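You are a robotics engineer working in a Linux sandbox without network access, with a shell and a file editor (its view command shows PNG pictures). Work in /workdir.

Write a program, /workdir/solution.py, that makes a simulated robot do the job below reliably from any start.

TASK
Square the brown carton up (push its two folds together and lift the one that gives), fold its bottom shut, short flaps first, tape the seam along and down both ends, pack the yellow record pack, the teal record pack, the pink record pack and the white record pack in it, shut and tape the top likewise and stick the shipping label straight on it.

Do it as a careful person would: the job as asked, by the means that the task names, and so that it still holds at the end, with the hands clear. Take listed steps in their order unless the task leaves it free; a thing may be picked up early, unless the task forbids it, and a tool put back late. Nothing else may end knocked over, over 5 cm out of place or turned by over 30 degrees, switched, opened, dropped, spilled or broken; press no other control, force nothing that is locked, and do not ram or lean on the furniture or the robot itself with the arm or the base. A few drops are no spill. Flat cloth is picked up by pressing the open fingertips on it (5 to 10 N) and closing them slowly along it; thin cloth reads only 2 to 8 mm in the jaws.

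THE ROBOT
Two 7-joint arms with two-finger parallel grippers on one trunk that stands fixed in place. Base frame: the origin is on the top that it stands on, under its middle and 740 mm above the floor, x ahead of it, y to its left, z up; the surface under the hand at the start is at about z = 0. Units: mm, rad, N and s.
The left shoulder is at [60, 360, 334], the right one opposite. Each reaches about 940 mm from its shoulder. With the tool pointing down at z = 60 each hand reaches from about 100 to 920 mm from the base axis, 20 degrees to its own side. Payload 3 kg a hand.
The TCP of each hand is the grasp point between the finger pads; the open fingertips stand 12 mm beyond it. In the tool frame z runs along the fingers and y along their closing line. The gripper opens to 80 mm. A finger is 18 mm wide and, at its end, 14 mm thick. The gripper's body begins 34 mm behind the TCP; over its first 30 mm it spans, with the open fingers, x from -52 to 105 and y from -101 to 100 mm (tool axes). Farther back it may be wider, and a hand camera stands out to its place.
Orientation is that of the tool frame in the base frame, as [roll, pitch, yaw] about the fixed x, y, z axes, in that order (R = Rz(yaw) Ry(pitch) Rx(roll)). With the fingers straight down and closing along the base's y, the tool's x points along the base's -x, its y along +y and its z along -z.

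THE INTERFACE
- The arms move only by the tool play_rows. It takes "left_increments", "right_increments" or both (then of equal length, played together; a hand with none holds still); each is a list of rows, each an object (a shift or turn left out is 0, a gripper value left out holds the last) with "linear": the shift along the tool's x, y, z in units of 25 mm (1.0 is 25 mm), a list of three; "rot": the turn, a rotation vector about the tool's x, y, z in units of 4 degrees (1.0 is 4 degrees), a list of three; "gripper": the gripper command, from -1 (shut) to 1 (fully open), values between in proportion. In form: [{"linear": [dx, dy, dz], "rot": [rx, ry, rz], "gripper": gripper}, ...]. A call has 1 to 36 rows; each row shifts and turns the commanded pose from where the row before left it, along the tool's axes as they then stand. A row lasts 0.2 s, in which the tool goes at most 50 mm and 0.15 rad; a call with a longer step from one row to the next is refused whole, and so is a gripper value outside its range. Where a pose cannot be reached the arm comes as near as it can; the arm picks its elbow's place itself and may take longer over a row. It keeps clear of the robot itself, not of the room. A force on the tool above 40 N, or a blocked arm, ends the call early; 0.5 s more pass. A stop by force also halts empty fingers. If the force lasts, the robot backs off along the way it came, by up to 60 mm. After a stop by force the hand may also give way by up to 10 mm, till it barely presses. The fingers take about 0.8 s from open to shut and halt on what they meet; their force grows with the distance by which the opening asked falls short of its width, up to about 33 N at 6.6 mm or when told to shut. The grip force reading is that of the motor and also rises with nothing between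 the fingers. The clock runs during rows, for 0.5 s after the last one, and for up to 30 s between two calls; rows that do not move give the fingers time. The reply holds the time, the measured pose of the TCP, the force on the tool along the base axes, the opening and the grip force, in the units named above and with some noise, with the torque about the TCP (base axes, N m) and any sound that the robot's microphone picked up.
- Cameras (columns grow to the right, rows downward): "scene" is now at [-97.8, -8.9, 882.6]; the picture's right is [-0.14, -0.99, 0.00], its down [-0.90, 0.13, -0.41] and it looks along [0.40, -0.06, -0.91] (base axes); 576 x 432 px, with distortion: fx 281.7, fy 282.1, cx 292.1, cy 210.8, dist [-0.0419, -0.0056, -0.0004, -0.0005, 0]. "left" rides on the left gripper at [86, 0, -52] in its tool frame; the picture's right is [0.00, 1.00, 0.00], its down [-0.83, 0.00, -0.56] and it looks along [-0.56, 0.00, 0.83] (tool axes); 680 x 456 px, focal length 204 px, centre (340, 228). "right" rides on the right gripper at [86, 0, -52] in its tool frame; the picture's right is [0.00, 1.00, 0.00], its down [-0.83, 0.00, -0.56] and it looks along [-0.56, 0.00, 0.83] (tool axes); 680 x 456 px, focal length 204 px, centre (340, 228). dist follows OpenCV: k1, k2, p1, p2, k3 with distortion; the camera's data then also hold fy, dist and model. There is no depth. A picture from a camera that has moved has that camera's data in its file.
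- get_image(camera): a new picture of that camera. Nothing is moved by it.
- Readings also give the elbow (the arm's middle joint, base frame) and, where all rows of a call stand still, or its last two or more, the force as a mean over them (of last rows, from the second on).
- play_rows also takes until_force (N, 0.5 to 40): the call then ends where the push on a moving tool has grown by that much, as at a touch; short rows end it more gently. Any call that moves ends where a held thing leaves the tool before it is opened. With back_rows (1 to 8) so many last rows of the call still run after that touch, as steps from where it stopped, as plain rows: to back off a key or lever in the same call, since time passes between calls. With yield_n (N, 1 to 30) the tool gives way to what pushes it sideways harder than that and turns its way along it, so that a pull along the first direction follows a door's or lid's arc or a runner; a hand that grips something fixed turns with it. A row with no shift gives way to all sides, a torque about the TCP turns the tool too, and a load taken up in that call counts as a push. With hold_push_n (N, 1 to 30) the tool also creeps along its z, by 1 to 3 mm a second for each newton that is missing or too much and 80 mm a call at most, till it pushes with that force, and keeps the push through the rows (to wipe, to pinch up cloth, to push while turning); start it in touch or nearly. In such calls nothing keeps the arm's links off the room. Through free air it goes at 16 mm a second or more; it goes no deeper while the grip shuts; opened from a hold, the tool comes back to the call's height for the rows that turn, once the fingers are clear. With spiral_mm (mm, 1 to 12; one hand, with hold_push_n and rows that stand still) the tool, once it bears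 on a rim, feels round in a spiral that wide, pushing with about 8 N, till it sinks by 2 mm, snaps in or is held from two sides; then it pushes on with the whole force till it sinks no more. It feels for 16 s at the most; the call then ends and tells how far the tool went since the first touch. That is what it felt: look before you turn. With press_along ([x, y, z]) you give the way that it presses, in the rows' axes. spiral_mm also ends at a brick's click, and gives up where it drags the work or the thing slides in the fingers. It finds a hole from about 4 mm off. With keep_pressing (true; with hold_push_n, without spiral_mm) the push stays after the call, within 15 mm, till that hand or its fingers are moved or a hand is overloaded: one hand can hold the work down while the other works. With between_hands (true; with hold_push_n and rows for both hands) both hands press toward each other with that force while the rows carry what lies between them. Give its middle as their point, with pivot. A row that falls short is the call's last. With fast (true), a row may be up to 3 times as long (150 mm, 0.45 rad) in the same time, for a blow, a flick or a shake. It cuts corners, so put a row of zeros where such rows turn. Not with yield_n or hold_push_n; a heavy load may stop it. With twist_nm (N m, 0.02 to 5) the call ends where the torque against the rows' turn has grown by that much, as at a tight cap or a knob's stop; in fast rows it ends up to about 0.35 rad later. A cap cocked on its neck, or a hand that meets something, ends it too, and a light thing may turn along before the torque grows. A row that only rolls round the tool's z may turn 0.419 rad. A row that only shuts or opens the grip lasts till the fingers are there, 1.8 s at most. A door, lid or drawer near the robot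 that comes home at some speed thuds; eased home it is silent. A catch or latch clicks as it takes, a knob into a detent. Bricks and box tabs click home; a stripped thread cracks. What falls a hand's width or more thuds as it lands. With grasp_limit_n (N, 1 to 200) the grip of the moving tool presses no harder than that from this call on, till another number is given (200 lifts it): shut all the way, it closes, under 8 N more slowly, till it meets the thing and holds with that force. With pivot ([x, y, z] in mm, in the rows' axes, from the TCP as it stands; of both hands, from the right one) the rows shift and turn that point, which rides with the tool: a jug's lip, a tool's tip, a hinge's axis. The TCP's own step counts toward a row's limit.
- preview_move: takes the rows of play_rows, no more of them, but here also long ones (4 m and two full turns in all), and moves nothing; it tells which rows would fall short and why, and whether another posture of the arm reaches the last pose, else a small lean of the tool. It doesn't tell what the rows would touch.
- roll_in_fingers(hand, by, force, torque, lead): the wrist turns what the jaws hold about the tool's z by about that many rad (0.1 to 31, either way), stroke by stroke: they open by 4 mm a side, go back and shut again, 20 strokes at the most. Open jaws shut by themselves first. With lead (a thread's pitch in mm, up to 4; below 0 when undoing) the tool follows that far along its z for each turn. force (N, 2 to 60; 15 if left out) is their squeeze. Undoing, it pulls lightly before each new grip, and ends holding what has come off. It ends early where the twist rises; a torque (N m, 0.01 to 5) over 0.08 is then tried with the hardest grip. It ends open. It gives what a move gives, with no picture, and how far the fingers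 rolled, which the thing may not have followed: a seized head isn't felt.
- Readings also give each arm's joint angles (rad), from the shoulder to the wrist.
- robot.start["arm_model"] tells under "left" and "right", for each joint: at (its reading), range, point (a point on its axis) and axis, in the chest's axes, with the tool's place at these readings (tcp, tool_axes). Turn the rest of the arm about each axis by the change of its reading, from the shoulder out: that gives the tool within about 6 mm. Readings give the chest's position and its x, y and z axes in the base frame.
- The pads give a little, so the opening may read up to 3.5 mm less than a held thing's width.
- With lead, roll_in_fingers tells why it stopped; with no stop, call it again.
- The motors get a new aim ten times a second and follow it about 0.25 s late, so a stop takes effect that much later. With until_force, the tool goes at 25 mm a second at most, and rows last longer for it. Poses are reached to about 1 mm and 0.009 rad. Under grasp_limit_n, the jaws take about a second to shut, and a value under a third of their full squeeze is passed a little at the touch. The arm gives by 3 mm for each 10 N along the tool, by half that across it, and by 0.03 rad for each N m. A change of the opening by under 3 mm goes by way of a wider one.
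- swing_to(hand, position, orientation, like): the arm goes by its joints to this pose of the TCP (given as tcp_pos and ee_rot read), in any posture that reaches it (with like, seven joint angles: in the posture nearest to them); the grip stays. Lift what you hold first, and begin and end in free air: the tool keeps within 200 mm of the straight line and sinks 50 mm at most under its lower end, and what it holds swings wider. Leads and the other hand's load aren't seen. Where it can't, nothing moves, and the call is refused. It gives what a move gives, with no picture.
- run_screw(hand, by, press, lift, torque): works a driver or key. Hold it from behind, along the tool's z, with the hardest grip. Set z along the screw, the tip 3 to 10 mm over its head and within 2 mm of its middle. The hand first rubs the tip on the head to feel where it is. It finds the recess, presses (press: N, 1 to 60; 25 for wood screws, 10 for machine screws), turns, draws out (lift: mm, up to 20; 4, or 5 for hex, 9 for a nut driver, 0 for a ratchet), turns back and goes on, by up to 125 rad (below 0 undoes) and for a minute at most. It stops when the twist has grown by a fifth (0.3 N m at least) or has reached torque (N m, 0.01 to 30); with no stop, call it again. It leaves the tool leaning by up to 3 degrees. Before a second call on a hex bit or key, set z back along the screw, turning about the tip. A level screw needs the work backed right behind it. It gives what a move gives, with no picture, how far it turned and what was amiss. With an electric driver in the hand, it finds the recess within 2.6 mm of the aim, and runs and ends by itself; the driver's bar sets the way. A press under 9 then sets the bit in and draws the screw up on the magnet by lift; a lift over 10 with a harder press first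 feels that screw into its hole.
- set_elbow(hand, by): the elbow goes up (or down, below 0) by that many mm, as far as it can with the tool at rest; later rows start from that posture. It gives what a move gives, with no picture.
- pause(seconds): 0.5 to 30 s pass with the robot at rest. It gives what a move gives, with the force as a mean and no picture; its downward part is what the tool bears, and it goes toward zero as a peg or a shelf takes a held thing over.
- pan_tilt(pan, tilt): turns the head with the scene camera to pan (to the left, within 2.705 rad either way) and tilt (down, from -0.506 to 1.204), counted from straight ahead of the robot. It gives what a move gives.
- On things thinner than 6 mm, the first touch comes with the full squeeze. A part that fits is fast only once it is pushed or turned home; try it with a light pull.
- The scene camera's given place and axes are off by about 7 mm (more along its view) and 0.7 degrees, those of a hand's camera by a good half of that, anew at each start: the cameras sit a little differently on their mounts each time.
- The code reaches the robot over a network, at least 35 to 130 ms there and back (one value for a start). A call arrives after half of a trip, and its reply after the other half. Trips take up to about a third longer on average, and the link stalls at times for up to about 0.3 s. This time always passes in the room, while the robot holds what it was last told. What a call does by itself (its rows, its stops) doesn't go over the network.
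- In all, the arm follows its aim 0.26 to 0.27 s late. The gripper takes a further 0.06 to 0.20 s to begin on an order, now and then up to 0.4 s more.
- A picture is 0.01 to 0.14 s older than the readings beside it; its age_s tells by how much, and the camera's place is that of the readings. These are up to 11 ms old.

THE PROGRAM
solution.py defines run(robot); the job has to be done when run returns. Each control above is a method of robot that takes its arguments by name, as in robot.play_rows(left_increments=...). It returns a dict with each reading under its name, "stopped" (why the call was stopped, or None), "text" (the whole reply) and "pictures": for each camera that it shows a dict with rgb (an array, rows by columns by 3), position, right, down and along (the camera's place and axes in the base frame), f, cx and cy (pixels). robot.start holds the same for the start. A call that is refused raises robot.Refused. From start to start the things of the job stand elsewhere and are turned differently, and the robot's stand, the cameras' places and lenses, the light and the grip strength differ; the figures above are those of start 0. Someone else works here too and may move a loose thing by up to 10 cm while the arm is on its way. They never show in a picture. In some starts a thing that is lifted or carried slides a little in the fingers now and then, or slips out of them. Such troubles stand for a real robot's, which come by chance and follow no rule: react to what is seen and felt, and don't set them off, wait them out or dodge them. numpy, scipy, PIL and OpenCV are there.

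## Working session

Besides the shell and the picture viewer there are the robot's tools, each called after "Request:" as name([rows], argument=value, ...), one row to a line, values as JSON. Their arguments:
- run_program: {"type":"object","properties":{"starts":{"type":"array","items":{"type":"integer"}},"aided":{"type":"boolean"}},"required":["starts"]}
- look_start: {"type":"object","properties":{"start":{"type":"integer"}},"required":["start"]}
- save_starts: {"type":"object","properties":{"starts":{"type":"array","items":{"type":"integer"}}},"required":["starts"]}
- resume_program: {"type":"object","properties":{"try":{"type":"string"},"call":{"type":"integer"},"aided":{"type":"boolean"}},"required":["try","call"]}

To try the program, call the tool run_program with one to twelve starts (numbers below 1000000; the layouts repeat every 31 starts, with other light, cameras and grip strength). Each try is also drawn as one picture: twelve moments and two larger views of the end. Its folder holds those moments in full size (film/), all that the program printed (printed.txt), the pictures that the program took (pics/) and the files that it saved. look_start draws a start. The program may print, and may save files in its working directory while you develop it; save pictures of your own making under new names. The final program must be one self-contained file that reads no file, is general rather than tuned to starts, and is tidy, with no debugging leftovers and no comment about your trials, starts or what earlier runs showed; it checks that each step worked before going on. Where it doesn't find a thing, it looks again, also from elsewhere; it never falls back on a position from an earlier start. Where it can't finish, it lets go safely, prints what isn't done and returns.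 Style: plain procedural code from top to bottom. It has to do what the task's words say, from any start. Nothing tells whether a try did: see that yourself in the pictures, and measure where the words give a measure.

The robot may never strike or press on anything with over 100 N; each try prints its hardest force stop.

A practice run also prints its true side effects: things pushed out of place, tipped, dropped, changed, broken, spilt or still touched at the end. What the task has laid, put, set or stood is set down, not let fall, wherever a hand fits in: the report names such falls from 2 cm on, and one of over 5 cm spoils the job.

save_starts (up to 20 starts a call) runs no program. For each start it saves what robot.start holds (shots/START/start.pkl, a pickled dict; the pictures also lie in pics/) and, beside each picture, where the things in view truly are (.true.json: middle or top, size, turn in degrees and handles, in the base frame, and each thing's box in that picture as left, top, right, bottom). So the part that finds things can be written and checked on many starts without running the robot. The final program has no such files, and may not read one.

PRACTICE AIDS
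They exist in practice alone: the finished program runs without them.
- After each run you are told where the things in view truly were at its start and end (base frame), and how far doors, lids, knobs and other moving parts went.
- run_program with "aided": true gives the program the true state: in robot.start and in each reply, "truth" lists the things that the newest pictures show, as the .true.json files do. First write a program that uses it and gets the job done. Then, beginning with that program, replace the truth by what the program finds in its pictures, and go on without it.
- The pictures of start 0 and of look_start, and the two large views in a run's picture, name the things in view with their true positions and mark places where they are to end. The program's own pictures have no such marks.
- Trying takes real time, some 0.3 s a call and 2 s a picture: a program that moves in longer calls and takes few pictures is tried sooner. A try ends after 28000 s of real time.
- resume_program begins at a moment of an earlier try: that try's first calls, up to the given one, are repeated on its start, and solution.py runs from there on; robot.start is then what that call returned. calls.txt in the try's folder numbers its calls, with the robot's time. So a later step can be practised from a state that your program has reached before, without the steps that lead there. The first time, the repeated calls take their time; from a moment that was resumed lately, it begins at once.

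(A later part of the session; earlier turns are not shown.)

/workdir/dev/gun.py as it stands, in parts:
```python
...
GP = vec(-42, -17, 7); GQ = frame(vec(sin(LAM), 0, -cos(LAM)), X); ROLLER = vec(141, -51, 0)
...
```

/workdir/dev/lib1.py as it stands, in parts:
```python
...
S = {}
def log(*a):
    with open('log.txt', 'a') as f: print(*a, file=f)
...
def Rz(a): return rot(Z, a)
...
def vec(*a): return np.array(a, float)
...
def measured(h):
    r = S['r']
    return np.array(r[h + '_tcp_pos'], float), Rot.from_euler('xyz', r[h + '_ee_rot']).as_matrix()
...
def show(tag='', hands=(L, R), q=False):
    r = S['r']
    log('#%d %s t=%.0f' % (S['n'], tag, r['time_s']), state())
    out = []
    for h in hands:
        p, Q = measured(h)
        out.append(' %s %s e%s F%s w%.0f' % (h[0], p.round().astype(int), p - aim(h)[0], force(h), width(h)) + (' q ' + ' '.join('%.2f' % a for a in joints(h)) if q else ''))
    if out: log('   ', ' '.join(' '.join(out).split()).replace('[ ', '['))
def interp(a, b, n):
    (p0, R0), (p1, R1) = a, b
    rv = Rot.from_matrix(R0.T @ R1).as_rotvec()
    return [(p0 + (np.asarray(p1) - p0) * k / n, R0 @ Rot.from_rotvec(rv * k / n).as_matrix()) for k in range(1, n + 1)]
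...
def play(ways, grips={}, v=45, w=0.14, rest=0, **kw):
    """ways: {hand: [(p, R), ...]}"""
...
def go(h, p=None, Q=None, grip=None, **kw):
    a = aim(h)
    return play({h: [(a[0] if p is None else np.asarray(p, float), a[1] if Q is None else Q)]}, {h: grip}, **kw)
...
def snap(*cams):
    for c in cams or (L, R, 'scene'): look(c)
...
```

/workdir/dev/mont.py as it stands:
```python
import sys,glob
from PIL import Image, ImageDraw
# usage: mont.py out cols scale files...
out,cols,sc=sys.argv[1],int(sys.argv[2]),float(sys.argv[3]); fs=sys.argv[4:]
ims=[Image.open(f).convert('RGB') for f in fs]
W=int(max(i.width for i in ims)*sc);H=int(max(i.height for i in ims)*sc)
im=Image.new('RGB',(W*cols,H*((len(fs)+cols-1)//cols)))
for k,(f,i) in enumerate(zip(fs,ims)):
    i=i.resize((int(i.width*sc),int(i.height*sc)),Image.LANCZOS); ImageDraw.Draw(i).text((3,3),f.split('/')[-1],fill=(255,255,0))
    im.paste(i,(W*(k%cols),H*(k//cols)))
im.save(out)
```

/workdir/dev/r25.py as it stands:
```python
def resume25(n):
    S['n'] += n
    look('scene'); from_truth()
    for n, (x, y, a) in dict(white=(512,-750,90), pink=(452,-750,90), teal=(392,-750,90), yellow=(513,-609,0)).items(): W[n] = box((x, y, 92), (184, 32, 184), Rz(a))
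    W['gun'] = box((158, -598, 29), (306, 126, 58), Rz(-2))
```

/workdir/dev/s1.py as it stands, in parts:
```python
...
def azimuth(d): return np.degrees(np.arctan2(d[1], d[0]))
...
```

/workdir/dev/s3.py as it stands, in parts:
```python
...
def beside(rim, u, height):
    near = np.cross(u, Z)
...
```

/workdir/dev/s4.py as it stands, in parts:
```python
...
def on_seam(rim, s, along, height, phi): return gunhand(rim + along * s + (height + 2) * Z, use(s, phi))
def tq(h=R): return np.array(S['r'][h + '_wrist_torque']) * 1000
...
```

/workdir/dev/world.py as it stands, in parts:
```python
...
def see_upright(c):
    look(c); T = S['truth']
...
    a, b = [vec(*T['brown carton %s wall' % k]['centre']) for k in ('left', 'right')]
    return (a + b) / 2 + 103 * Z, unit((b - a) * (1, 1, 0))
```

```bash
cd /workdir/dev; cat world.py gun.py s1.py s2.py
```

```text
PACKS = ('yellow', 'teal', 'pink', 'white')
def from_truth():
    for n, t in S['truth'].items():
        if 'centre' not in t or 'yaw' not in t: continue
        Q = Rz(t['yaw']); c = vec(*t['centre'])
        if 'record pack' in n: W[n.split()[0]] = box(c, (184, 32, 184), Q)
        if n == 'shipping label' and 'feeder' not in W: W['feeder'] = box(c + Q @ vec(0, 26, -37.5), (120, 118, 75), Q)
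        if n == 'red tape gun' and t['tilt'] < 5: W['gun'] = box(c, (306, 126, 58), Q)
        if n == 'leaflet':
            W['leaflet'] = box(c, (420, 6, 320), Q @ Rx(-35)); W['wall'] = box(c + Q @ vec(0, 150, 300), (2000, 100, 1500), Q, col=None)
            S['corner'], S['room'] = c + Q @ vec(-210, -96.5, -c[2]), Rz(t['yaw'] + 90)
def see_pack(h, name):
    look(h); from_truth(); return W[name]
def see_flat(c):
    look(c)
    if S.get('fake') == 2: A, u = flat_goal(); return A, u, np.cross(Z, u)
    return true_flat()
def see_lying(c):
    look(c)
    if 'fake' in S: A, u = flat_goal(); return A + 114 * u + 94 * Z, Rz(azimuth(u))
    t = S['truth']['brown carton']; Q = Rz(t['yaw']); th = 180 - S['truth']['brown carton back wall']['now']
    return vec(*t['centre'][:2], 94) + 90 * cos(th) * Q[:, 0], Q
def see_upright(c):
    look(c); T = S['truth']
    if 'fake' in S: return work_spot()[0] + S.get('rim', 297) * Z, -Y
    a, b = [vec(*T['brown carton %s wall' % k]['centre']) for k in ('left', 'right')]
    return (a + b) / 2 + 103 * Z, unit((b - a) * (1, 1, 0))
LAM = 33
GP = vec(-42, -17, 7); GQ = frame(vec(sin(LAM), 0, -cos(LAM)), X); ROLLER = vec(141, -51, 0)
def gunhand(rp, G): return rp + G @ (GP - ROLLER), G @ GQ
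def use(s, phi):
    u = -Z * cos(phi) - s * sin(phi); v = -s * cos(phi) + Z * sin(phi)
    return np.column_stack([u, v, np.cross(u, v)])
GUNLOAD = np.array([[*GQ.T @ (vec(*p) - GP), r] for *p, r in [(138,-48,15,20), (138,-48,-15,20), (105,-30,0,32), (-90,-17,0,20), (-140,-17,0,20)] + [(36 + 26 * cos(a), 9 + 26 * sin(a), 0, 33) for a in range(0, 360, 60)]])
def down(x): return frame(-Z, x)
def azimuth(d): return np.degrees(np.arctan2(d[1], d[0]))
def turn(a): return (a + 180) % 360 - 180
def pack_grip(b):
    x = b['Q'][:, 0]
    return vec(*b['c'][:2], 172), down(x * np.sign(x @ (SH[R] - b['c'])))
def free_spot(name):
    """A place on the right of the table where a pack can stand out of the way."""
    face = np.array([(u, 0, 40) for u in np.linspace(-80, 80, 9)]); best = None
    for yaw in (90, 60, 120, 0):
        Q = S['room'] @ Rz(yaw)
        c = S['corner'] + np.array([(x, y, 0) for x in range(-200, 100, 4) for y in range(-780, -600, 10)]) @ S['room'].T
        pts = c[:, None] + face @ Q.T
        ok = np.all([gap(pts, 16, b).min(1) > (27 if b['name'] in PACKS else 15) for b in room((name,)) if b['name'] != 'table'], 0)
        ok &= (gap(c, 125, W['wall']) > 0) & (np.linalg.norm((c - SH[R])[:, :2], axis=1) > 360)
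        if ok.any(): return box(c[ok][np.argmax(c[ok] @ vec(1, -1.5, 0))] + 92 * Z, (184, 32, 184), Q)
    raise RuntimeError('no free spot')
PACKLOAD = np.array([(x, 0, z, 24) for x in (-74, -25, 25, 74) for z in (10, 60, 110, 154)])
def lifted(p): return vec(max(p[0], 290), p[1], 392)
def take_pack(name, onward):
    p, Q = pack_grip(W[name])
    hop(R, [(p + 110 * Z, Q), (p, Q), (p + 20 * Z, Q), (lifted(p), Q), onward], mate=joints(L))
    p, Q = pack_grip(see_pack(R, name))
    go(R, p + 45 * Z, Q, grip=46, rest=1); go(R, p, v=20)
    go(R, grip=0); show('grip ' + name, (R,))
    del W[name]; S['truth'].pop(name + ' record pack'); S['load'] = {R: PACKLOAD}
    play({R: [(p + 20 * Z, Q), (lifted(p), Q), onward]}); show('lift', (R,), True)
def smoothest(h, ways):
    costs = [rate(h, trace(h, joints(h), [aim(h)] + way), mate=joints(other(h)))[0] for way in ways]
    return min(costs), ways[np.argmin(costs)]
def park(name):
    goal = free_spot(name); take_pack(name, (vec(400, -120, 400), down(Rz(-120) @ X))); p, Q = pack_grip(goal)
    spin = turn(azimuth(Q[:, 0]) + 120) % 180
    ways = [[(vec(430, -480, 400), Rz(a / 2) @ aim(R)[1]), (p + 220 * Z, Rz(a) @ aim(R)[1]), (p + 6 * Z, Rz(a) @ aim(R)[1])] for a in (spin - 180, spin)]
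    if smoothest(R, ways)[0] > .2: note(S['robot'].set_elbow(hand=R, by=400))
    cost, way = smoothest(R, ways); log('   cost %.2f' % cost)
    play({R: way}); show('over', (R,), True)
    shift(R, -12 * Z, v=1.5, until_force=4); show('down', (R,))
    go(R, grip=44); S['load'] = {}; shift(R, 70 * Z); W[name] = goal
REST = {L: vec(-1.4, -.1, 0, 2.1, 0, 1.15, -.6), R: vec(-.9, -.5, 0, 2.2, 0, 1.4, -.6)}
def clear_table():
    from_truth()
    travel(L, REST[L])
    hop(R, [cam_pose(vec(330, -640, 400), vec(230, -620, 0), -X)]); look(R); from_truth()
    for name in sorted(PACKS, key=lambda n: -W[n]['c'][0]): park(name)
def drag_ways(A, u, goal, u2):
    spin = turn(azimuth(u2) - azimuth(u)); v2 = np.cross(Z, u2); mid, end = A + 195 * u, goal + 195 * u2
    half = 197 * (cos(spin) + abs(sin(spin)))
    def before(p, half): return p + v2 * min(0, (S['corner'] - p) @ v2 - half - 5)
    first = before(mid - (half - 150) * u2, half); second = before(end, 197)
    steps = [(mid, 0), (first, 0), ((2 * first + second) / 3, spin / 2), ((first + 2 * second) / 3, spin), (second, spin), (end, spin)]
    way = []
    for p, a in steps:
        p = p + Rz(a) @ (-110 * u + 80 * np.cross(Z, u)); Q = rot(Rz(a) @ u, -np.clip((450 - p[0]) / 3.5, 0, 40)) @ down(Rz(a - 90) @ u)
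        way.append((p + 12 * Z - Q @ vec(-9, 0, 12), Q))
    return [[(way[0][0] + 80 * Z, way[0][1])] + way]
def flat_goal():
    u = -S['room'][:, 1]; v = S['room'][:, 0]; A = S['corner'] - 465 * u
    return A + v * (355 - A[0]) / v[0], u
def drag():
    A, u, v = see_flat('scene')
    way = hop(L, *drag_ways(A, u, *flat_goal()), mate=joints(R))
    go(L, way[1][0] + 10 * Z, grip=80); shift(L, -20 * Z, v=1.5, until_force=3); show('touch', (L,))
    z = aim(L)[0][2] - 3.5
    go(L, vec(*way[1][0][:2], z), rest=2); show('press', (L,))
    for p, Q in way[2:]:
        go(L, vec(*p[:2], z), Q, v=25, w=.05); show('drag', (L,))
    shift(L, 100 * Z); log(see_flat(L), flat_goal())
EDGE = vec(-9, 0, 11.5)
def both(poses): return {h: [p[h] for p in poses] for h in (L, R)}
def at_folds(B, u, alpha, beta, push, rise=0):
    """Hand poses with a fingertip edge in each fold, the front wall raised by alpha and the right wall by beta about their crease B."""
    spare = max(0, 1 - (alpha + beta) / 90); out = {}
    for h, side, long, low, up, lean in ((L, -u, 210, alpha, beta, 8), (R, u, 180, beta, alpha, 12)):
        lean = min(up + lean * spare, 45, 24 + 1.6 * low)
        Q = frame(-Z * cos(lean) - side * sin(lean), side)
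        tip = B + long * (cos(low) * side + sin(low) * Z) - push * side + (rise - .7) * Z
        out[h] = tip - Q @ EDGE, Q
    return out
def opening(theta): return np.interp(theta, (12, 40, 134), (0, 18, 62)), theta - np.interp(theta, (12, 40, 134), (0, 18, 62))
def pinch(u): return (force(R) - force(L)) @ u / 2
def close_in(u, d, **kw): return play({L: [(aim(L)[0] + d * u, aim(L)[1])], R: [(aim(R)[0] - d * u, aim(R)[1])]}, **kw)
def square():
    A, u, v = see_flat('scene'); B = A + 210 * u + 20 * v + 4 * Z
    bend = [(*opening(t), np.interp(t, (10, 35, 90, 134), (7, 2.5, 1.5, -2))) for t in (2, 4, 7, 10, 13, 17, 22, 28, 35, 45, 55, 65, 78, 90, 102, 114, 125, 134)]
    bend += [(52, 66, -1), (40, 64, 0), (28, 66, 0), (17, 72, 0), (7, 78, 0)]
    plan = both([at_folds(B, u, 0, 2, -12, 60), at_folds(B, u, 0, 2, -12)] + [at_folds(B, u, *k) for k in bend])
    for h in (L, R): hop(h, plan[h])
    play(both([at_folds(B, u, 0, 2, -12, 12)]), {L: 0, R: 0}); settle(L, R)
    want = at_folds(B, u, 0, 2, -9); play(both([want]), v=4, rest=2); show('down')
    close_in(u, 22, until_force=5, v=1.5); show('touch')
    bias = {h: (aim(h)[0] - at_folds(B, u, 0, 2, 0)[h][0]) @ u * u + (aim(h)[0] - measured(h)[0]) * Z for h in (L, R)}; log(bias)
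    def shifted(*k): return {h: (p + bias[h], Q) for h, (p, Q) in at_folds(B, u, *k).items()}
    play(both([shifted(0, 2, -2), shifted(0, 2, 7)]), v=2, rest=2); show('push'); log([measured(h)[0] + measured(h)[1] @ EDGE for h in (L, R)])
    for a, b in ((1, 4), (4, 7), (7, 10), (10, 14), (14, 18), (18, 21), (21, 23)):
        play(both([shifted(*k) for k in bend[a:b]]), v=4 if a < 5 else 10, w=.05, rest=2); show(bend[b - 1])
        if b in (4, 14, 18, 23): look('scene')
    play({L: [(aim(L)[0] - 12 * u - 8 * Z, aim(L)[1])], R: [(aim(R)[0] + 15 * u + 5 * Z, aim(R)[1])]}, v=3); show('off')
    play({L: [(aim(L)[0] - 70 * u + 60 * Z, aim(L)[1])], R: [(aim(R)[0] + 60 * u + 20 * Z, aim(R)[1])]}, {L: 80, R: 80}); show('away')
def at_walls(c, u, roll, lean, half):
    """Hand poses with the open fingertips on the two end walls, the cameras rolled about u from straight up."""
    x = rot(u, roll) @ Z
    return {h: touching(c + half * SG[h] * u, SG[h] * u, frame(-SG[h] * u * cos(lean) - x * sin(lean), x)) for h in (L, R)}
def roll_spot():
    spot = S['corner'] + S['room'] @ vec(0, 135, 0)
    return vec(370, spot[1], 0), -S['room'][:, 1]
def work_spot(): return vec(min(310, S['corner'][0] - 112), 50, 0), -Y
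def stand_up():
    c, Q = see_lying('scene'); u = Q[:, 0]; spot, w = roll_spot(); goal, end = work_spot()
    way = [(c, u, 40, 0), (c + 12 * Z, u, 40, 0)] + [(spot + (197 * sin(a) + 94 * cos(a) + 12) * Z, w, 40 - a, 0) for a in range(0, 91, 15)]
    way += [(vec(goal[0], spot[1], 209), end, -50, 24), (goal + 209 * Z, end, -50, 24), (goal + 197 * Z, end, -50, 24)]
    plan = both([at_walls(c + 40 * Z, u, 40, 0, 160), at_walls(*way[0], 128)] + [at_walls(*k, 109) for k in way] + [at_walls(*way[-1], 150)])
    cost, T = pair(plan)
    for h in (L, R): travel(h, T[h][0], [box(c, (230, 394, 188), Q)])
    play(both([at_walls(*way[0], 128)]), rest=1); show('near')
    half = 106
    play(both([at_walls(*way[0], half)]), v=3, rest=2); show('pinch')
    play(both([at_walls(*k, half) for k in way[1:9]]), v=25, w=.1, rest=2); show('rolled')
    play(both([at_walls(*k, half) for k in way[9:-1]]), v=25, w=.06, rest=2); show('moved', q=True)
    play(both([at_walls(*way[-1], half)]), v=3, rest=2); show('down')
    play(both([at_walls(*way[-1], 150)]), v=8); show('open')
```

```bash
cd /workdir/dev; cat s3.py s4.py r25.py e1.py b.sh res.sh off.py
```

```text
def touching(point, normal, Q, opening=0):
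    """Pose in which the fingertips, centred on point, just touch the plane through it."""
    return point - 12 * Q[:, 2] + normal * (9 * abs(normal @ Q[:, 0]) + (opening / 2 + 14) * abs(normal @ Q[:, 1])), Q
def leaning(out, lean, camera): return frame(-Z * cos(lean) - out * sin(lean), camera)
def carton(rim, u, flaps=92): return box(vec(*rim[:2], (rim[2] + flaps) / 2), (220, 190, rim[2] + flaps), Rz(azimuth(u)), 'carton')
def on_flap(hinge, out, angle, radius, off):
    normal = out * cos(angle) + Z * sin(angle)
    return hinge + radius * (Z * cos(angle) - out * sin(angle)) + (2 + off) * normal, normal
def at_short(rim, u, angle, radius=50, off=0):
    far = np.cross(Z, u)
    return {h: touching(*on_flap(rim + 107 * out - 12 * far - 4 * Z, out, angle, radius, off), Rz(33 * SG[h]) @ leaning(out, 43, -far)) for h, out in ((L, -u), (R, u))}
def on_shorts(rim, u, height):
    far = np.cross(Z, u)
    return touching(rim - 68 * far + (height - 2) * Z, Z, leaning(far, 17, -far), 80)
def from_right(u): return Rz(25) @ leaning(u, 60, u)
def at_far(rim, u, angle, off=0, up=0):
    far = np.cross(Z, u)
    return touching(*on_flap(rim + 91.5 * far + 80 * u + up * Z, far, angle, 77 - angle / 7, off), from_right(u))
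def backing(rim, u, off=0, up=0):
    far = np.cross(Z, u)
    return touching(rim + (93.5 + off) * far + 70 * u + (up - 20) * Z, far, from_right(u))
def at_near(rim, u, angle, off=0, up=0):
    near = np.cross(u, Z); Q = leaning(near, angle / 6, near)
    return on_flap(rim + 91.5 * near + 48 * u, near, angle, 72, off)[0] + up * Z - Q @ vec(-9, 0, 12), Q
def across(rim, u, angle, off=0, up=0):
    """The left hand's fingers on either side of the seam, one of them on the near flap at this angle."""
    near = np.cross(u, Z); out = Rz(45) @ near; Q = leaning(out, 25, out)
    return on_flap(rim + 91.5 * near - 38 * u, near, angle, 60, off)[0] + up * Z - Q @ vec(9 * np.interp(angle, (50, 70), (-1, 1)), 40, 12), Q
def beside(rim, u, height):
    near = np.cross(u, Z)
    return touching(rim + 80 * near + (2 + height) * Z, Z, leaning(near, 16, near))
def shutting(rim, u):
    return dict(
        ready=both([at_short(rim, u, 0, 60, 60), at_short(rim, u, 0, 59, 8)]),
        short=both([at_short(rim, u, a, 59 - a / 12) for a in range(0, 101, 10)]),
        leave=both([at_short(rim, u, a, 59 - a / 12) for a in (85, 70, 55)] + [at_short(rim, u, 20, 90, 45)]),
        over={L: [on_shorts(rim - 100 * u, u, 125), on_shorts(rim, u, 125), on_shorts(rim, u, 55)], R: [at_far(rim + 70 * u, u, 0, -30, 50), at_far(rim, u, 0, 25, 40), at_far(rim, u, 0, 25)]},
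        hold={L: [on_shorts(rim, u, -2)]},
        far={R: [at_far(rim, u, a) for a in (*range(0, 91, 10), 93)]},
        spring={R: [at_far(rim, u, a) for a in (70, 50, 35)]},
        out={L: [on_shorts(rim, u, 125), at_near(rim, u, 0, 20, 40)], R: [backing(rim, u, 15, 60), backing(rim, u, 15)]},
        behind={L: [at_near(rim, u, 0, 12)], R: [backing(rim, u)]},
        near={L: [at_near(rim, u, a) for a in (*range(0, 91, 10), 92)]},
        turn={L: [at_near(rim, u, a) for a in (70, 50, 35)] + [at_near(rim, u, 35, 0, 40), across(rim, u, 30, 10, 50)], R: [backing(rim, u)] * 3 + [backing(rim, u, 15), backing(rim, u, 15, 60)]},
        again={R: [at_far(rim + 9 * u, u, a) for a in (30, 50, 70, 90, 94)]},
        both={L: [across(rim, u, a) for a in (30, 50, 70, 90)] + [across(rim, u, 90, -4)]},
        away={R: [at_far(rim + 9 * u, u, 90, 4), at_far(rim + 40 * u, u, 90, 20), at_far(rim + 80 * u + 30 * np.cross(Z, u), u, 90, 70)]})
def shut():
    rim, u = see_upright('scene'); moves = shutting(rim, u)
    hop_both(script(*moves.values(), {L: [across(rim, u, 90, 12), beside(rim, u, 12), beside(rim, u, 0)]}), [carton(rim, u)])
    for name in moves:
        if name in ('over', 'behind', 'again'): rim, u = see_upright('scene')
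        move = shutting(rim, u)[name]
        play(move, {L: 0, R: 0} if name == 'ready' else {L: 80} if name == 'over' else {}, v=25 if name in ('ready', 'leave', 'over', 'out', 'turn', 'away') else 8, rest=12 if name in ('short', 'far', 'near') else 1); show(name, list(move))
def gun_rest():
    b = W['gun']; return b['c'] + b['Q'] @ ROLLER, b['Q']
def take_gun():
    p, G = gun_rest(); S['gun rest'] = p, G; S['gun box'] = W.pop('gun')
    way = hop(R, [gunhand(p + k * Z, G) for k in (70, 0, 100)], mate=joints(L)); go(R, grip=50); settle(R)
    go(R, *way[1], v=15); go(R, grip=0); show('gun', (R,), True)
    go(R, *way[2], v=25); S['load'] = {R: GUNLOAD}
def return_gun():
    p, G = S['gun rest']
    way = hop(R, [gunhand(p + k * Z, G) for k in (90, 0, 70)], mate=joints(L)); settle(R)
    go(R, *gunhand(p + 8 * Z, G), v=15); shift(R, -12 * Z, v=1, until_force=2.5); show('gun down', (R,))
    go(R, grip=50); go(R, *way[2], v=20); S['load'] = {}; W['gun'] = S['gun box']
def on_seam(rim, s, along, height, phi): return gunhand(rim + along * s + (height + 2) * Z, use(s, phi))
def tq(h=R): return np.array(S['r'][h + '_wrist_torque']) * 1000
def gun_box():
    p, Q = measured(R); G = Q @ GQ.T
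    return box(p - G @ GP, (306, 126, 58), G)
def passing(rim, u, along):
    far = np.cross(Z, u)
    return gunhand(rim + along * u + 135 * far + 55 * Z, rot(u, 21) @ use(u, 10))
def tape_start(rim, u):
    lead = [passing(rim, u, 230), passing(rim, u, -60), on_seam(rim + 40 * np.cross(Z, u), u, -130, 40, 5), on_seam(rim, u, -155, 0, 3), on_seam(rim, u, -150, -60, 2)]
    stroke = [on_seam(rim, u, *k) for k in ((-118, -60, 2), (-118, 10, 2), (-88, 10, 0))]
    onward = [on_seam(rim, u, *k) for k in ((50, 10, 45), (121, 10, 45), (121, -62, 45), (121, -62, 25), (160, -20, 25))]
    T = trace(R, postures(R, lead[0]), lead + stroke + onward); n = len(dense(lead + stroke))
    cost = rate(R, T) + rate(R, T[:n], mate=joints(L)); k = np.argmin(cost); log('   stroke', cost[k], S['rated'][2][k], T[0, k])
    travel(R, T[0, k], [carton(rim, u, 2)]); play({R: lead[1:]}, v=30); show('lead')
    def at(*k, v=4): go(R, *on_seam(rim, u, *k), v=v, rest=2); show(k)
    at(-122, -60, 2); at(-110, -60, 10, v=2); at(-110, -3, 2)
    play({R: [on_seam(rim, u, *k, 2) for k in ((-110, 5), (-107, 10), (-97, 10))]}, v=3, rest=2); show('corner')
    at(-88, 9, 0)
def tape_along(rim, u):
    def at(*k, v=4): go(R, *on_seam(rim, u, *k), v=v, rest=2); show(k)
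    play({L: [across(rim, u, 90, 12), beside(rim, u, 12)]}, v=10); show('free'); go(L, *beside(rim, u, -4), v=3, rest=2); show('held')
    for a in (-40, 10, 60, 100): at(a, 10, np.interp(a, (-85, 60), (0, 45)), v=10)
def resume25(n):
    S['n'] += n
    look('scene'); from_truth()
    for n, (x, y, a) in dict(white=(512,-750,90), pink=(452,-750,90), teal=(392,-750,90), yellow=(513,-609,0)).items(): W[n] = box((x, y, 92), (184, 32, 184), Rz(a))
    W['gun'] = box((158, -598, 29), (306, 126, 58), Rz(-2))
def main(robot):
    resume25(105); shut()
    rim, u = see_upright('scene'); log(rim, azimuth(u))
    if min(S['truth']['brown carton %s bottom flap' % k]['now'] for k in ('front', 'back')) < 87: snap(); return
    W['carton'] = carton(rim, u, 2); take_gun(); del W['carton']; S['gun'] = 1
    tape_start(rim, u); tape_along(rim, u); snap()
cd /workdir/dev; cat lib1.py lib2.py world.py gun.py s[0-9].py "$@" > ../solution.py; date +%T
#!/bin/bash
# res.sh N cols scale : log of the last run and a montage of its last N pictures
cd $(/workdir/dev/last.sh); pwd; date +%T; cat log.txt; tail -1 calls.txt
python3 /workdir/dev/mont.py /tmp/m.png ${2:-3} ${3:-0.7} $(ls pics/*.png | sort -V | tail -n ${1:-3})
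import json, sys
sys.path.insert(0, "/workdir/dev")
for f in ['lib1', 'lib2', 'world', 'gun'] + ['s%d' % k for k in range(1, 9)]:
    try: exec(open('/workdir/dev/%s.py' % f).read())
    except FileNotFoundError: pass
log = print
from model import draw as _draw
def load(s):
    S['truth'] = {t['name']: t for c in ['scene','left','right'] for t in json.load(open(f'/workdir/shots/{s%31}/pics/000_{c}.true.json'))['things']}
    W.clear(); from_truth(); W['gun'] = box(S['corner'] + S['room'] @ vec(-293, -608, 29), (306, 126, 58), S['room'])
def nopacks():
    for n in PACKS: W.pop(n, None)
def views(items, out='/tmp/m.png', vs=((0, 90), (20, 25), (180, 15)), sc=.42):
    rows = []
    for qs, boxes in items:
        sp = [np.column_stack(balls(h, q)) for h, q in qs.items()]
        rows.append(np.hstack([_draw(sp, [b for b in boxes if b['name'] != 'post'], az, el, c=(250, -50, 250), sc=sc, size=(500, 380)) for az, el in vs]))
    cv2.imwrite(out, np.vstack(rows))
exec(open('/workdir/dev/fake.py').read())
```

```bash
cd /workdir; ls; ls tries 2>/dev/null | tail -5; cat dev/last.sh; dev/res.sh 3 3 0.8 | tail -50; cat dev/fake.py dev/t2.py
```

```text
dev
pics
runs
shots
solution.py
start0
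#!/bin/bash
ls -d /workdir/runs/* | sort -V | tail -${1:-1}
    l [186 15 380] e[1.7 -0.1 -0.5] F[-0.6 0.6 0. ] w80 r [407 -38 282] e[0.6 0.7 -0.5] F[-0.5 0.7 0.2] w0
#123 near t=256 bB=44 bT=2 fB=90 lB=90 rB=90
    l [268 6 312] e[0.7 -0.6 6.7] F[-5.2 3.7 17.8] w80
#124 turn t=259 fB=48 fT=2 lB=88 rB=88
    l [251 57 410] e[0.4 -0.4 -1.5] F[0.6 -0.3 -0.3] w80 r [422 -41 343] e[0.2 -0. 0.4] F[-0.2 0.5 -1. ] w0
#126 again t=265 bB=90 lB=90 rB=90
    r [327 -50 312] e[2.1 -0.1 3.2] F[0.2 0.5 9.1] w0
  #127 moved brown carton [221  71 194] -101.0
#127 both t=269 fB=90
    l [306 64 313] e[0.3 -0.1 3.7] F[-1.7 0.7 11.5] w80
#128 away t=271 
    r [347 -125 382] e[1.1 -1. -1.3] F[0.4 -0.2 0.5] w0
[311.5  53.  297. ] -100.52078431387436
   choose right cost 0.35 hand 50 table lim 0.07 env 132 own 81 in -81 0.1 -0.8 -1.8 2.6 2.7 -0.4 -1.3 -> -0.0 -0.7 -1.7 2.6 2.8 -0.5 -1.4
   route 2 2
#135 gun t=281 
    r [115 -614 37] e[-0.5 -0.6 0.6] F[0. -0.3 0.6] w22 q 0.30 -0.86 -2.06 2.61 2.46 -0.29 -1.17
   stroke 1.4567574864724966 51.994517945182395 [-1.3  1.   2.2  2.  -0.1  1.9 -1.9]
   route 4 5
#142 lead t=300 gun [346 246 383] y77 t90
    l [306 64 314] e[0.4 0.1 3.9] F[-0.4 -0.8 10.9] w80 r [350 226 424] e[-0.3 -0.3 1.3] F[-0.5 0.3 -3.8] w22
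#143 (-122, -60, 2) t=302 gun [342 219 382] y77 t90
    l [306 64 314] e[0.4 0.2 3.9] F[-0.1 -0.2 10.5] w80 r [346 199 423] e[0.7 0. -0.3] F[0.1 -0.1 -4.2] w22
  #144 {'heard': 'rip'}
#144 (-110, -60, 10) t=307 gun [336 190 389] y79 t90
    l [306 64 314] e[0.4 -0.4 3.9] F[-0.6 -2.1 10.6] w80 r [339 163 426] e[0.3 1.4 1. ] F[1.1 6.1 -5. ] w22
  #145 {'heard': 'rip, rip'}
#145 (-110, -3, 2) t=312 gun [340 210 440] y78 t90
    l [306 63 314] e[0.4 -0.5 3.9] F[-0.8 -2.1 10.1] w80 r [344 188 480] e[0.2 1.5 0.3] F[1.1 4.4 -3.6] w22
  #146 {'heard': 'rip'}
#146 corner t=314 gun [337 194 454] y79 t90
    l [306 64 313] e[0.4 -0.4 3.6] F[-0.5 -2. 9.5] w80 r [341 174 495] e[0.3 0.2 1.8] F[0.1 0.8 2.8] w22
#147 (-88, 9, 0) t=316 gun [337 191 452] y-138 t90
    l [306 64 313] e[0.4 -0.4 3.6] F[-0. -1.9 9.8] w80 r [341 173 494] e[0.2 0.9 2.8] F[-0.1 1.3 5.8] w22
#148 free t=318 gun [337 191 452] y-111 t90
    l [229 68 324] e[-0.2 0.2 -1.4] F[0.8 -1. -0.9] w80 r [341 172 494] e[0.3 0.8 2.8] F[0.3 1.1 5.1] w22
#149 held t=321 gun [337 191 452] y-109 t90
    l [230 69 313] e[0.2 0.6 3.8] F[0.5 3.4 12.7] w80 r [341 172 494] e[0.3 0.8 2.8] F[0.1 0.9 5.5] w22
  #150 {'heard': 'rip, rip'}
#150 (-40, 10, np.float64(13.965517241379311)) t=324 gun [322 109 460] y80 t90
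    l [230 69 313] e[0.2 0.5 3.8] F[0.7 3.3 12.4] w80 r [325 81 496] e[1.2 1.3 1.7] F[-0.2 0.8 3. ] w22
  #151 {'heard': 'rip, rip'}
#151 (10, 10, np.float64(29.482758620689655)) t=327 gun [304  19 458] y79 t90
    l [230 69 313] e[0.2 0.5 3.8] F[0.7 3.1 12.4] w80 r [305 -18 486] e[-0.7 -0. 1.4] F[0. -0.2 1.1] w22
  #152 {'heard': 'rip'}
#152 (60, 10, np.float64(45.0)) t=330 gun [288 -67 446] y79 t90
    l [230 69 313] e[0.2 0.4 3.8] F[0.2 3.4 12.5] w80 r [288 -110 464] e[-0.7 1.3 1.1] F[0.6 -0.3 -1.4] w22
#153 (100, 10, np.float64(45.0)) t=332 gun [ 280 -107  446] y79 t90
    l [230 69 313] e[0.2 0.4 3.8] F[0.2 3. 12.5] w80 r [280 -150 464] e[-1.2 0.2 1.5] F[-0.2 -0.3 -2.7] w22
156 331.9 s get_image
class Fake:
    """Kinematic stand-in for the robot, for offline checks."""
    class Refused(Exception): pass
    def __init__(s, n):
        r = pickle.load(open(f'/workdir/shots/{n%31}/start.pkl', 'rb')); s.q = {h: np.array(r[h + '_joint angles']) for h in (L, R)}; s.w = {L: 80., R: 80.}; s.t = 0; s.hist = []
        s.start = s.reply(); s.worst = {}
    def reply(s):
        r = dict(time_s=s.t, stopped=None)
        for h in (L, R):
            O, M = chain(h, s.q[h]); r.update({h + '_tcp_pos': O[6], h + '_ee_rot': Rot.from_matrix(M[6]).as_euler('xyz'), h + '_ft_force': [0, 0, 0], h + '_wrist_torque': [0, 0, 0], h + '_width': s.w[h], h + '_joint angles': s.q[h]})
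        return r
    def check(s):
        B = {h: balls(h, s.q[h], s.w[h]) for h in (L, R)}; v = {'arms': apart(*B[L], *B[R])}
        for h in (L, R):
            c, r = B[h]; v['lim' + h[0]] = np.minimum(s.q[h] - LO, HI - s.q[h]).min() * 100; v['own' + h[0]] = apart(c[:NW], r[:NW], c[-10:], r[-10:])
            for b in room(): v[h[0] + ':' + b['name']] = gap(c[NF:-4], r[NF:-4], b).min()
        ld = S['load'].get(R)
        if ld is not None:
            p, Q = tool(R, s.q[R]); c = p + ld[:, :3] @ Q.T
            if ld is PACKLOAD: v['30-tilt'] = 30 - np.degrees(np.arccos(min(1, -Q[2, 2])))
            for b in room():
                if b['name'] != 'table': v['load:' + b['name']] = gap(c, ld[:, 3], b).min() + 8
            v['load:L'] = apart(c, ld[:, 3], *B[L])
        for k in v: s.worst[k] = min(s.worst.get(k, 1e9), v[k])
    def report(s):
        out = ' '.join('%s=%.0f' % kv for kv in s.worst.items() if kv[1] < 15); s.worst = {}; return out
    def play_rows(s, **kw):
        hs = [h for h in (L, R) if h + '_increments' in kw]; P = {}
        for h in hs: O, M = chain(h, s.q[h]); P[h] = O[6], M[6]
        for k in range(len(kw[hs[0] + '_increments'])):
            for h in hs:
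                row = kw[h + '_increments'][k]; p, Q = P[h]; g = .5 if 'until_force' in kw else 1
                new = p + Q @ vec(*row['linear']) * 25, Q @ Rot.from_rotvec(np.radians(vec(*row['rot']) * 4)).as_matrix()
                s.q[h] = trace(h, s.q[h], [P[h], new])[-1, 0]; P[h] = new
                if 'gripper' in row: s.w[h] = 40 * row['gripper'] + 40
            s.t += .2
            if k % 2 == 0: s.check()
        s.t += .6; s.check(); s.hist.append((dict(s.q), room())); return s.reply()
    def swing_to(s, hand, position, orientation, like):
        for q in np.linspace(s.q[hand], like, 9)[1:]: s.q[hand] = q; s.check()
        s.t += 2.5; s.hist.append((dict(s.q), room())); return s.reply()
    def set_elbow(s, hand, by):
        h = hand; p, Q = tool(h, s.q[h])
        for _ in range(60):
            qs = ik(h, p, Q, n=600, margin=.05); qs = qs[np.abs(qs - s.q[h]).max(1) < .25]
            if len(qs): s.q[h] = qs[np.argmax(chain(h, qs)[0][:, 3, 2])]
        s.t += 3; s.check(); return s.reply()
    def pause(s, seconds): return s.reply()
    def get_image(s, camera): return {'pictures': {camera: None}}
def fake(n):
    f = Fake(n); init(f); load(n); S['load'] = {}; return f
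def quiet():
    global log
    log = lambda *a: None
exec(open('/workdir/dev/off.py').read())
f=fake(int(sys.argv[1])); nopacks(); S['fake']=2; f.q=dict(REST); note(f.reply()); S['aim']={h:measured(h) for h in (L,R)}
def show(*a,**k):
    r=f.report()
    if r: print(a[0], r)
S['rim']=int(sys.argv[2]); rim,u=see_upright('scene')
try:
    shut(); take_gun(); tape_start(rim,u); q1=dict(f.q); tape_along(rim,u); q2=dict(f.q)
    play({R:[on_seam(rim, u, *k) for k in ((121, 10, 45), (121, -62, 45), (121, -62, 25), (160, -20, 25))]}); show('end')
    views([(q,room()+[carton(rim,u,0)]) for q in (q1,q2)])
except RuntimeError as e:
    print(e); views([(f.q,room()+[carton(rim,u,0)])])
```

View /tmp/m.png

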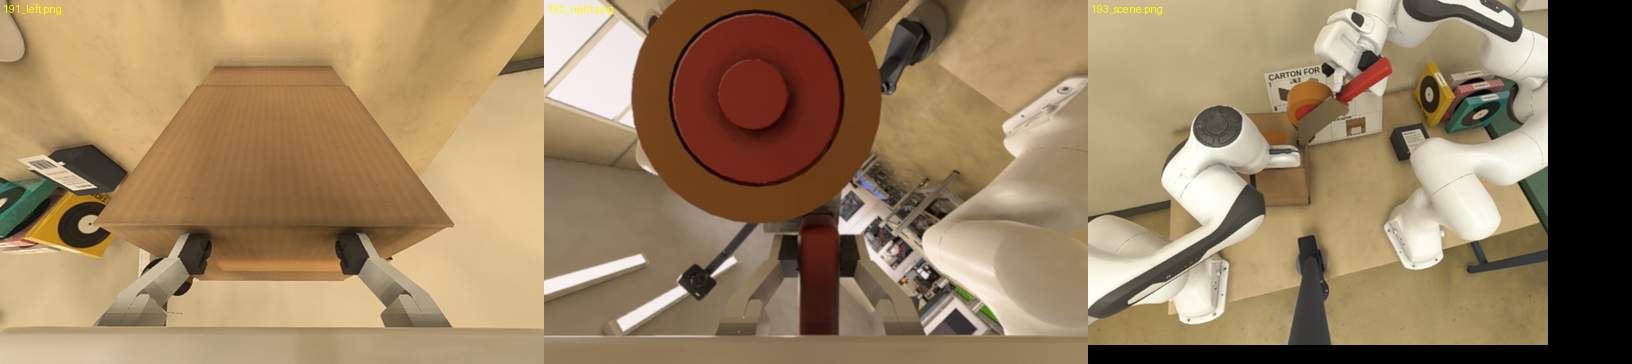

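```bash
cd /workdir/dev; cat > e1.py <<'EOF'
def main(robot):
    resume25(149); S['gun'] = 1
    rim, u = see_upright('scene'); log(rim, azimuth(u))
    rim, u = vec(311.5, 53, 297), Rz(-100.52) @ X
    S['aim'][L] = beside(rim, u, -4); S['aim'][R] = on_seam(rim, u, -88, 9, 0)
    def at(*k, v=4): go(R, *on_seam(rim, u, *k), v=v, rest=2); show(k)
    for a in (-40, 10, 60, 100): at(a, float(np.interp(a, (-85, 100), (9, 7))), float(np.interp(a, (-85, 60), (0, 47))), v=10)
    at(109, 6.5, 47, v=2); at(114, 3, 47, v=2); at(116, -4, 47, v=2); at(116, -20, 47); at(116, -62, 47); snap(L, 'scene')
    for phi in (42, 38, 34, 30):
        at(116, -62, phi, v=3)
    snap(L, 'scene')
    at(135, -62, 30); snap(L, 'scene')
EOF
./b.sh r25.py e1.py
```

```text
15:19:53
```

Request:
resume_program(try="044_start25", call=149, aided=true)

```text
start 25: the program ran to its end; ended at 340 s after 13 calls; force stops 1, the hardest at 42 N; side effects: ds carton front bottom is still touched; ds gun is still touched; picture: runs/045_start25/film.png
truly, at the start (base frame, mm): yellow record pack middle [139.0, 155.0, 92.0], turned -88.0 degrees; brown carton inside top [117.0, -90.0, 94.0], turned -90.0 degrees; teal record pack middle [219.0, 159.0, 92.0], turned -91.0 degrees; pink record pack middle [299.0, 155.0, 92.0], turned -90.0 degrees; white record pack middle [379.0, 159.0, 92.0], turned -92.0 degrees; shipping label middle [324.0, -470.0, 75.0], turned -90.0 degrees; leaflet middle [540.0, -180.0, 133.0], turned -90.0 degrees; brown carton back top flap middle [363.0, -270.0, 12.0], turned to 0.0 degrees (shut 90.0, open 0.0); brown carton front top flap middle [363.0, -90.0, 2.0], turned to 0.0 degrees (shut 90.0, open 0.0); brown carton left top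 flap middle [359.0, -75.0, 9.0], turned to 0.0 degrees (shut 90.0, open 0.0); label feeder middle [350.0, -470.0, 38.0], turned -90.0 degrees; brown carton back wall middle [214.0, -270.0, 12.0], turned to 178.0 degrees (shut 90.0, open 0.0)
truly, at the end (base frame, mm): brown carton middle [221.0, 71.0, 194.0], turned -100.0 degrees; yellow record pack middle [513.0, -609.0, 92.0], turned 180.0 degrees; brown carton inside top [312.0, 55.0, 291.0], turned -100.0 degrees; teal record pack middle [391.0, -750.0, 92.0], turned 90.0 degrees; pink record pack middle [452.0, -748.0, 92.0], turned 90.0 degrees; white record pack middle [512.0, -751.0, 92.0], turned -90.0 degrees; shipping label middle [324.0, -470.0, 75.0], turned -90.0 degrees; brown carton front bottom flap middle [266.0, 63.0, 297.0], turned to 90.2 degrees (shut 90.0, open 0.0); red tape gun middle [278.0, -134.0, 433.0], turned 80.0 degrees; brown carton right bottom flap middle [301.0, -6.0, 293.0], turned to 90.0 degrees (shut 90.0, open 0.0); brown carton back bottom flap middle [357.0, 45.0, 297.0], turned to 90.2 degrees (shut 90.0, open 0.0); brown carton right wall middle [293.0, -51.0, 194.0], turned to 89.4 degrees (shut 90.0, open 0.0); brown carton front top flap middle [222.0, 71.0, 45.0], turned to 0.7 degrees (shut 90.0, open 0.0); brown carton right top flap middle [293.0, -51.0, 49.0], turned to -0.0 degrees (shut 90.0, open 0.0); leaflet middle [543.0, -179.0, 133.0], turned -91.0 degrees
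truly, parts that move: brown carton back top flap turns from 90 (shut) to 0 (open) degrees: 0 at the start, 0 to 2.2 on the way, 1.4 at the end; brown carton front top flap turns from 90 (shut) to 0 (open) degrees: 0 at the start, -0.3 to 1.9 on the way, 0.7 at the end; brown carton left top flap turns from 90 (shut) to 0 (open) degrees: 0 at the start, 0 to 0 on the way, 0 at the end; brown carton back wall turns from 90 (shut) to 0 (open) degrees: 178 at the start, 90.4 to 178 on the way, 90.6 at the end; brown carton right wall turns from 90 (shut) to 0 (open) degrees: 88.2 at the start, 87.5 to 89.6 on the way, 89.4 at the end; brown carton left wall turns from 90 (shut) to 0 (open) degrees: 88.2 at the start, 87.5 to 89.6 on the way, 89.4 at the end; brown carton right bottom flap turns from 90 (shut) to 0 (open) degrees: 0.3 at the start, 0.3 to 92.5 on the way, 90 at the end; brown carton left bottom flap turns from 90 (shut) to 0 (open) degrees: 0 at the start, 0 to 94.6 on the way, 90 at the end
```

```bash
cd /workdir/dev; ./res.sh 3 3 0.8
```

```text
/workdir/runs/045_start25
15:23:39
[311.5  52.  297. ] -100.52078431387436
  #152 {'heard': 'rip, rip'}
#152 (-40, 8.513513513513514, 14.586206896551722) t=324 bB=90 bw=91 fB=90 lB=90 lw=89 rB=90 rw=89 gun [322 108 460] y80 t90
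    l [230 69 313] e[0.1 0.4 4.1] F[0.5 3.5 12.5] w80 r [325 79 496] e[1.5 1.2 3.1] F[0. 0.8 5.4] w22
  #153 {'heard': 'rip, rip'}
#153 (10, 7.972972972972973, 30.79310344827586) t=327 gun [304  16 457] y79 t90
    l [230 69 313] e[0.1 0.4 4.1] F[0.1 3.2 12.9] w80 r [305 -21 484] e[-0.1 0.4 2.7] F[-0.1 0.3 2.6] w22
  #154 {'heard': 'rip, rip'}
#154 (60, 7.4324324324324325, 47.0) t=330 gun [287 -71 443] y80 t90
    l [230 68 313] e[0.1 0.3 4.1] F[0.2 2.8 12.5] w80 r [287 -114 458] e[-0.3 1.6 2.1] F[-0.3 0.3 2.1] w22
  #155 {'heard': 'rip'}
#155 (100, 7.0, 47.0) t=332 gun [ 280 -112  443] y79 t90
    l [230 68 313] e[0.1 0.3 4.1] F[0.2 2.6 12.2] w80 r [280 -156 458] e[0.2 -0.2 2.6] F[-0.1 0. 1.9] w22
#156 (109, 6.5, 47) t=334 gun [ 279 -120  442] y79 t90
    l [230 68 313] e[0.1 0.3 4.1] F[0.3 2.5 12.7] w80 r [278 -164 457] e[0.2 0.4 2.2] F[0. -0.1 3.5] w22
#157 (114, 3, 47) t=336 gun [ 277 -127  437] y79 t90
    l [230 68 313] e[0.1 0.3 4.1] F[0.3 2.5 12.6] w80 r [277 -171 453] e[-0.3 -1.4 1.6] F[-0.8 -3.5 3.3] w22
#158 (116, -4, 47) t=338 gun [ 278 -130  436] y80 t90
    l [230 68 313] e[0.2 0.3 4.1] F[0.8 3.2 12.5] w80 r [277 -174 451] e[0.2 -2.6 6.1] F[-2.4 -9.9 16.4] w22
  #159 STOP stopped in row 4 (right hand): the force on the tool passed its limit at 42 N (the readings are from after the stop); the commanded pose is now the measured one
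#159 stop t=339 gun [ 278 -134  431] y80 t90
    l [230 69 313] e[0. 0. 0.] F[0.5 1.1 1.7] w80 q 0.66 -0.85 0.49 2.85 0.20 0.89 0.74 r [278 -177 446] e[0. 0. 0.] F[0.3 -0.1 -4.1] w22 q -1.51 1.44 2.04 2.54 0.08 1.48 -2.30
ABORT stop
162 339.6 s get_image
```

View /tmp/m.png

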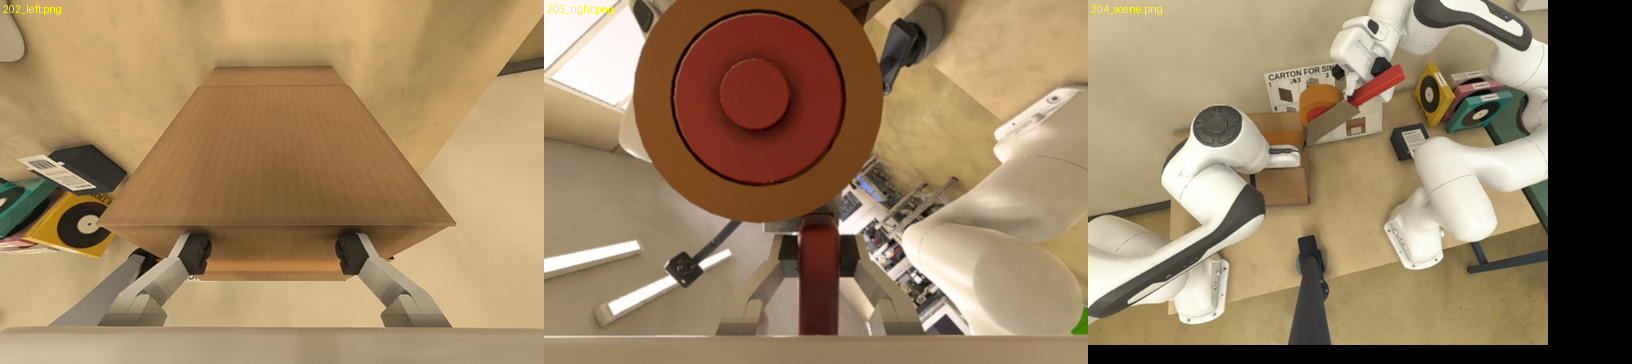

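```bash
cd /workdir/dev; cat > e1.py <<'EOF'
def main(robot):
    resume25(149); S['gun'] = 1
    rim, u = vec(311.5, 53, 297), Rz(-100.52) @ X
    S['aim'][L] = beside(rim, u, -4); S['aim'][R] = on_seam(rim, u, -88, 9, 0)
    def at(*k, v=4): go(R, *on_seam(rim, u, *k), v=v, rest=2); show(k, (R,)); p, Q = measured(R); c = p - Q @ GQ.T @ (GP - ROLLER) - rim; log('      roller', c @ u, c[2] - 2, tq())
    play({R: [on_seam(rim, u, a, float(np.interp(a, (-85, 100), (8.5, 7))), float(np.interp(a, (-85, 60), (0, 47)))) for a in (-40, 10, 60, 100)]}, v=10)
    at(110, 7, 47, v=3); at(119, 5, 47, v=3); at(123, -2, 47, v=3); at(122, -10, 47); at(117, -12, 47); at(117, -35, 47); at(117, -62, 47); snap(L, 'scene')
    for phi in (42, 38, 34, 30):
        at(117, -62, phi, v=3)
    snap(L, 'scene')
    at(135, -62, 30); snap(L, 'scene')
EOF
./b.sh r25.py e1.py
```

```text
15:23:55
```

Request:
resume_program(try="044_start25", call=149, aided=true)

```text
start 25: the program ran to its end; ended at 353 s after 20 calls; force stops 0; side effects: ds carton front bottom is still touched; ds gun is still touched; picture: runs/046_start25/film.png
truly, at the start (base frame, mm): yellow record pack middle [139.0, 155.0, 92.0], turned -88.0 degrees; brown carton inside top [117.0, -90.0, 94.0], turned -90.0 degrees; teal record pack middle [219.0, 159.0, 92.0], turned -91.0 degrees; pink record pack middle [299.0, 155.0, 92.0], turned -90.0 degrees; white record pack middle [379.0, 159.0, 92.0], turned -92.0 degrees; shipping label middle [324.0, -470.0, 75.0], turned -90.0 degrees; leaflet middle [540.0, -180.0, 133.0], turned -90.0 degrees; brown carton back top flap middle [363.0, -270.0, 12.0], turned to 0.0 degrees (shut 90.0, open 0.0); brown carton front top flap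 middle [363.0, -90.0, 2.0], turned to 0.0 degrees (shut 90.0, open 0.0); brown carton left top flap middle [359.0, -75.0, 9.0], turned to 0.0 degrees (shut 90.0, open 0.0); label feeder middle [350.0, -470.0, 38.0], turned -90.0 degrees; brown carton back wall middle [214.0, -270.0, 12.0], turned to 178.0 degrees (shut 90.0, open 0.0)
truly, at the end (base frame, mm): brown carton middle [221.0, 71.0, 194.0], turned -100.0 degrees; yellow record pack middle [513.0, -609.0, 92.0], turned 180.0 degrees; brown carton inside top [312.0, 56.0, 291.0], turned -100.0 degrees; teal record pack middle [391.0, -750.0, 92.0], turned 90.0 degrees; pink record pack middle [452.0, -748.0, 92.0], turned 90.0 degrees; white record pack middle [512.0, -751.0, 92.0], turned -90.0 degrees; shipping label middle [324.0, -470.0, 75.0], turned -90.0 degrees; brown carton front bottom flap middle [266.0, 64.0, 297.0], turned to 90.1 degrees (shut 90.0, open 0.0); red tape gun middle [282.0, -105.0, 386.0], turned 79.0 degrees; brown carton right bottom flap middle [302.0, -5.0, 293.0], turned to 89.9 degrees (shut 90.0, open 0.0); brown carton back bottom flap middle [357.0, 47.0, 297.0], turned to 90.1 degrees (shut 90.0, open 0.0); brown carton right wall middle [294.0, -50.0, 194.0], turned to 89.5 degrees (shut 90.0, open 0.0); brown carton front top flap middle [223.0, 71.0, 45.0], turned to 1.8 degrees (shut 90.0, open 0.0); brown carton right top flap middle [294.0, -50.0, 49.0], turned to -0.0 degrees (shut 90.0, open 0.0); leaflet middle [543.0, -179.0, 133.0], turned -91.0 degrees
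truly, parts that move: brown carton back top flap turns from 90 (shut) to 0 (open) degrees: 0 at the start, 0 to 0 on the way, 0 at the end; brown carton front top flap turns from 90 (shut) to 0 (open) degrees: 0 at the start, 0 to 1.8 on the way, 1.8 at the end; brown carton left top flap turns from 90 (shut) to 0 (open) degrees: 0 at the start, 0 to 0 on the way, 0 at the end; brown carton back wall turns from 90 (shut) to 0 (open) degrees: 178 at the start, 178 to 178 on the way, 178 at the end; brown carton front bottom flap turns from 90 (shut) to 0 (open) degrees: 90.3 at the start, 90.1 to 90.3 on the way, 90.1 at the end; brown carton right bottom flap turns from 90 (shut) to 0 (open) degrees: 90 at the start, 89.9 to 90 on the way, 89.9 at the end; brown carton back bottom flap turns from 90 (shut) to 0 (open) degrees: 90.3 at the start, 90.1 to 90.3 on the way, 90.1 at the end; brown carton right wall turns from 90 (shut) to 0 (open) degrees: 89.4 at the start, 89.4 to 89.5 on the way, 89.5 at the end
```

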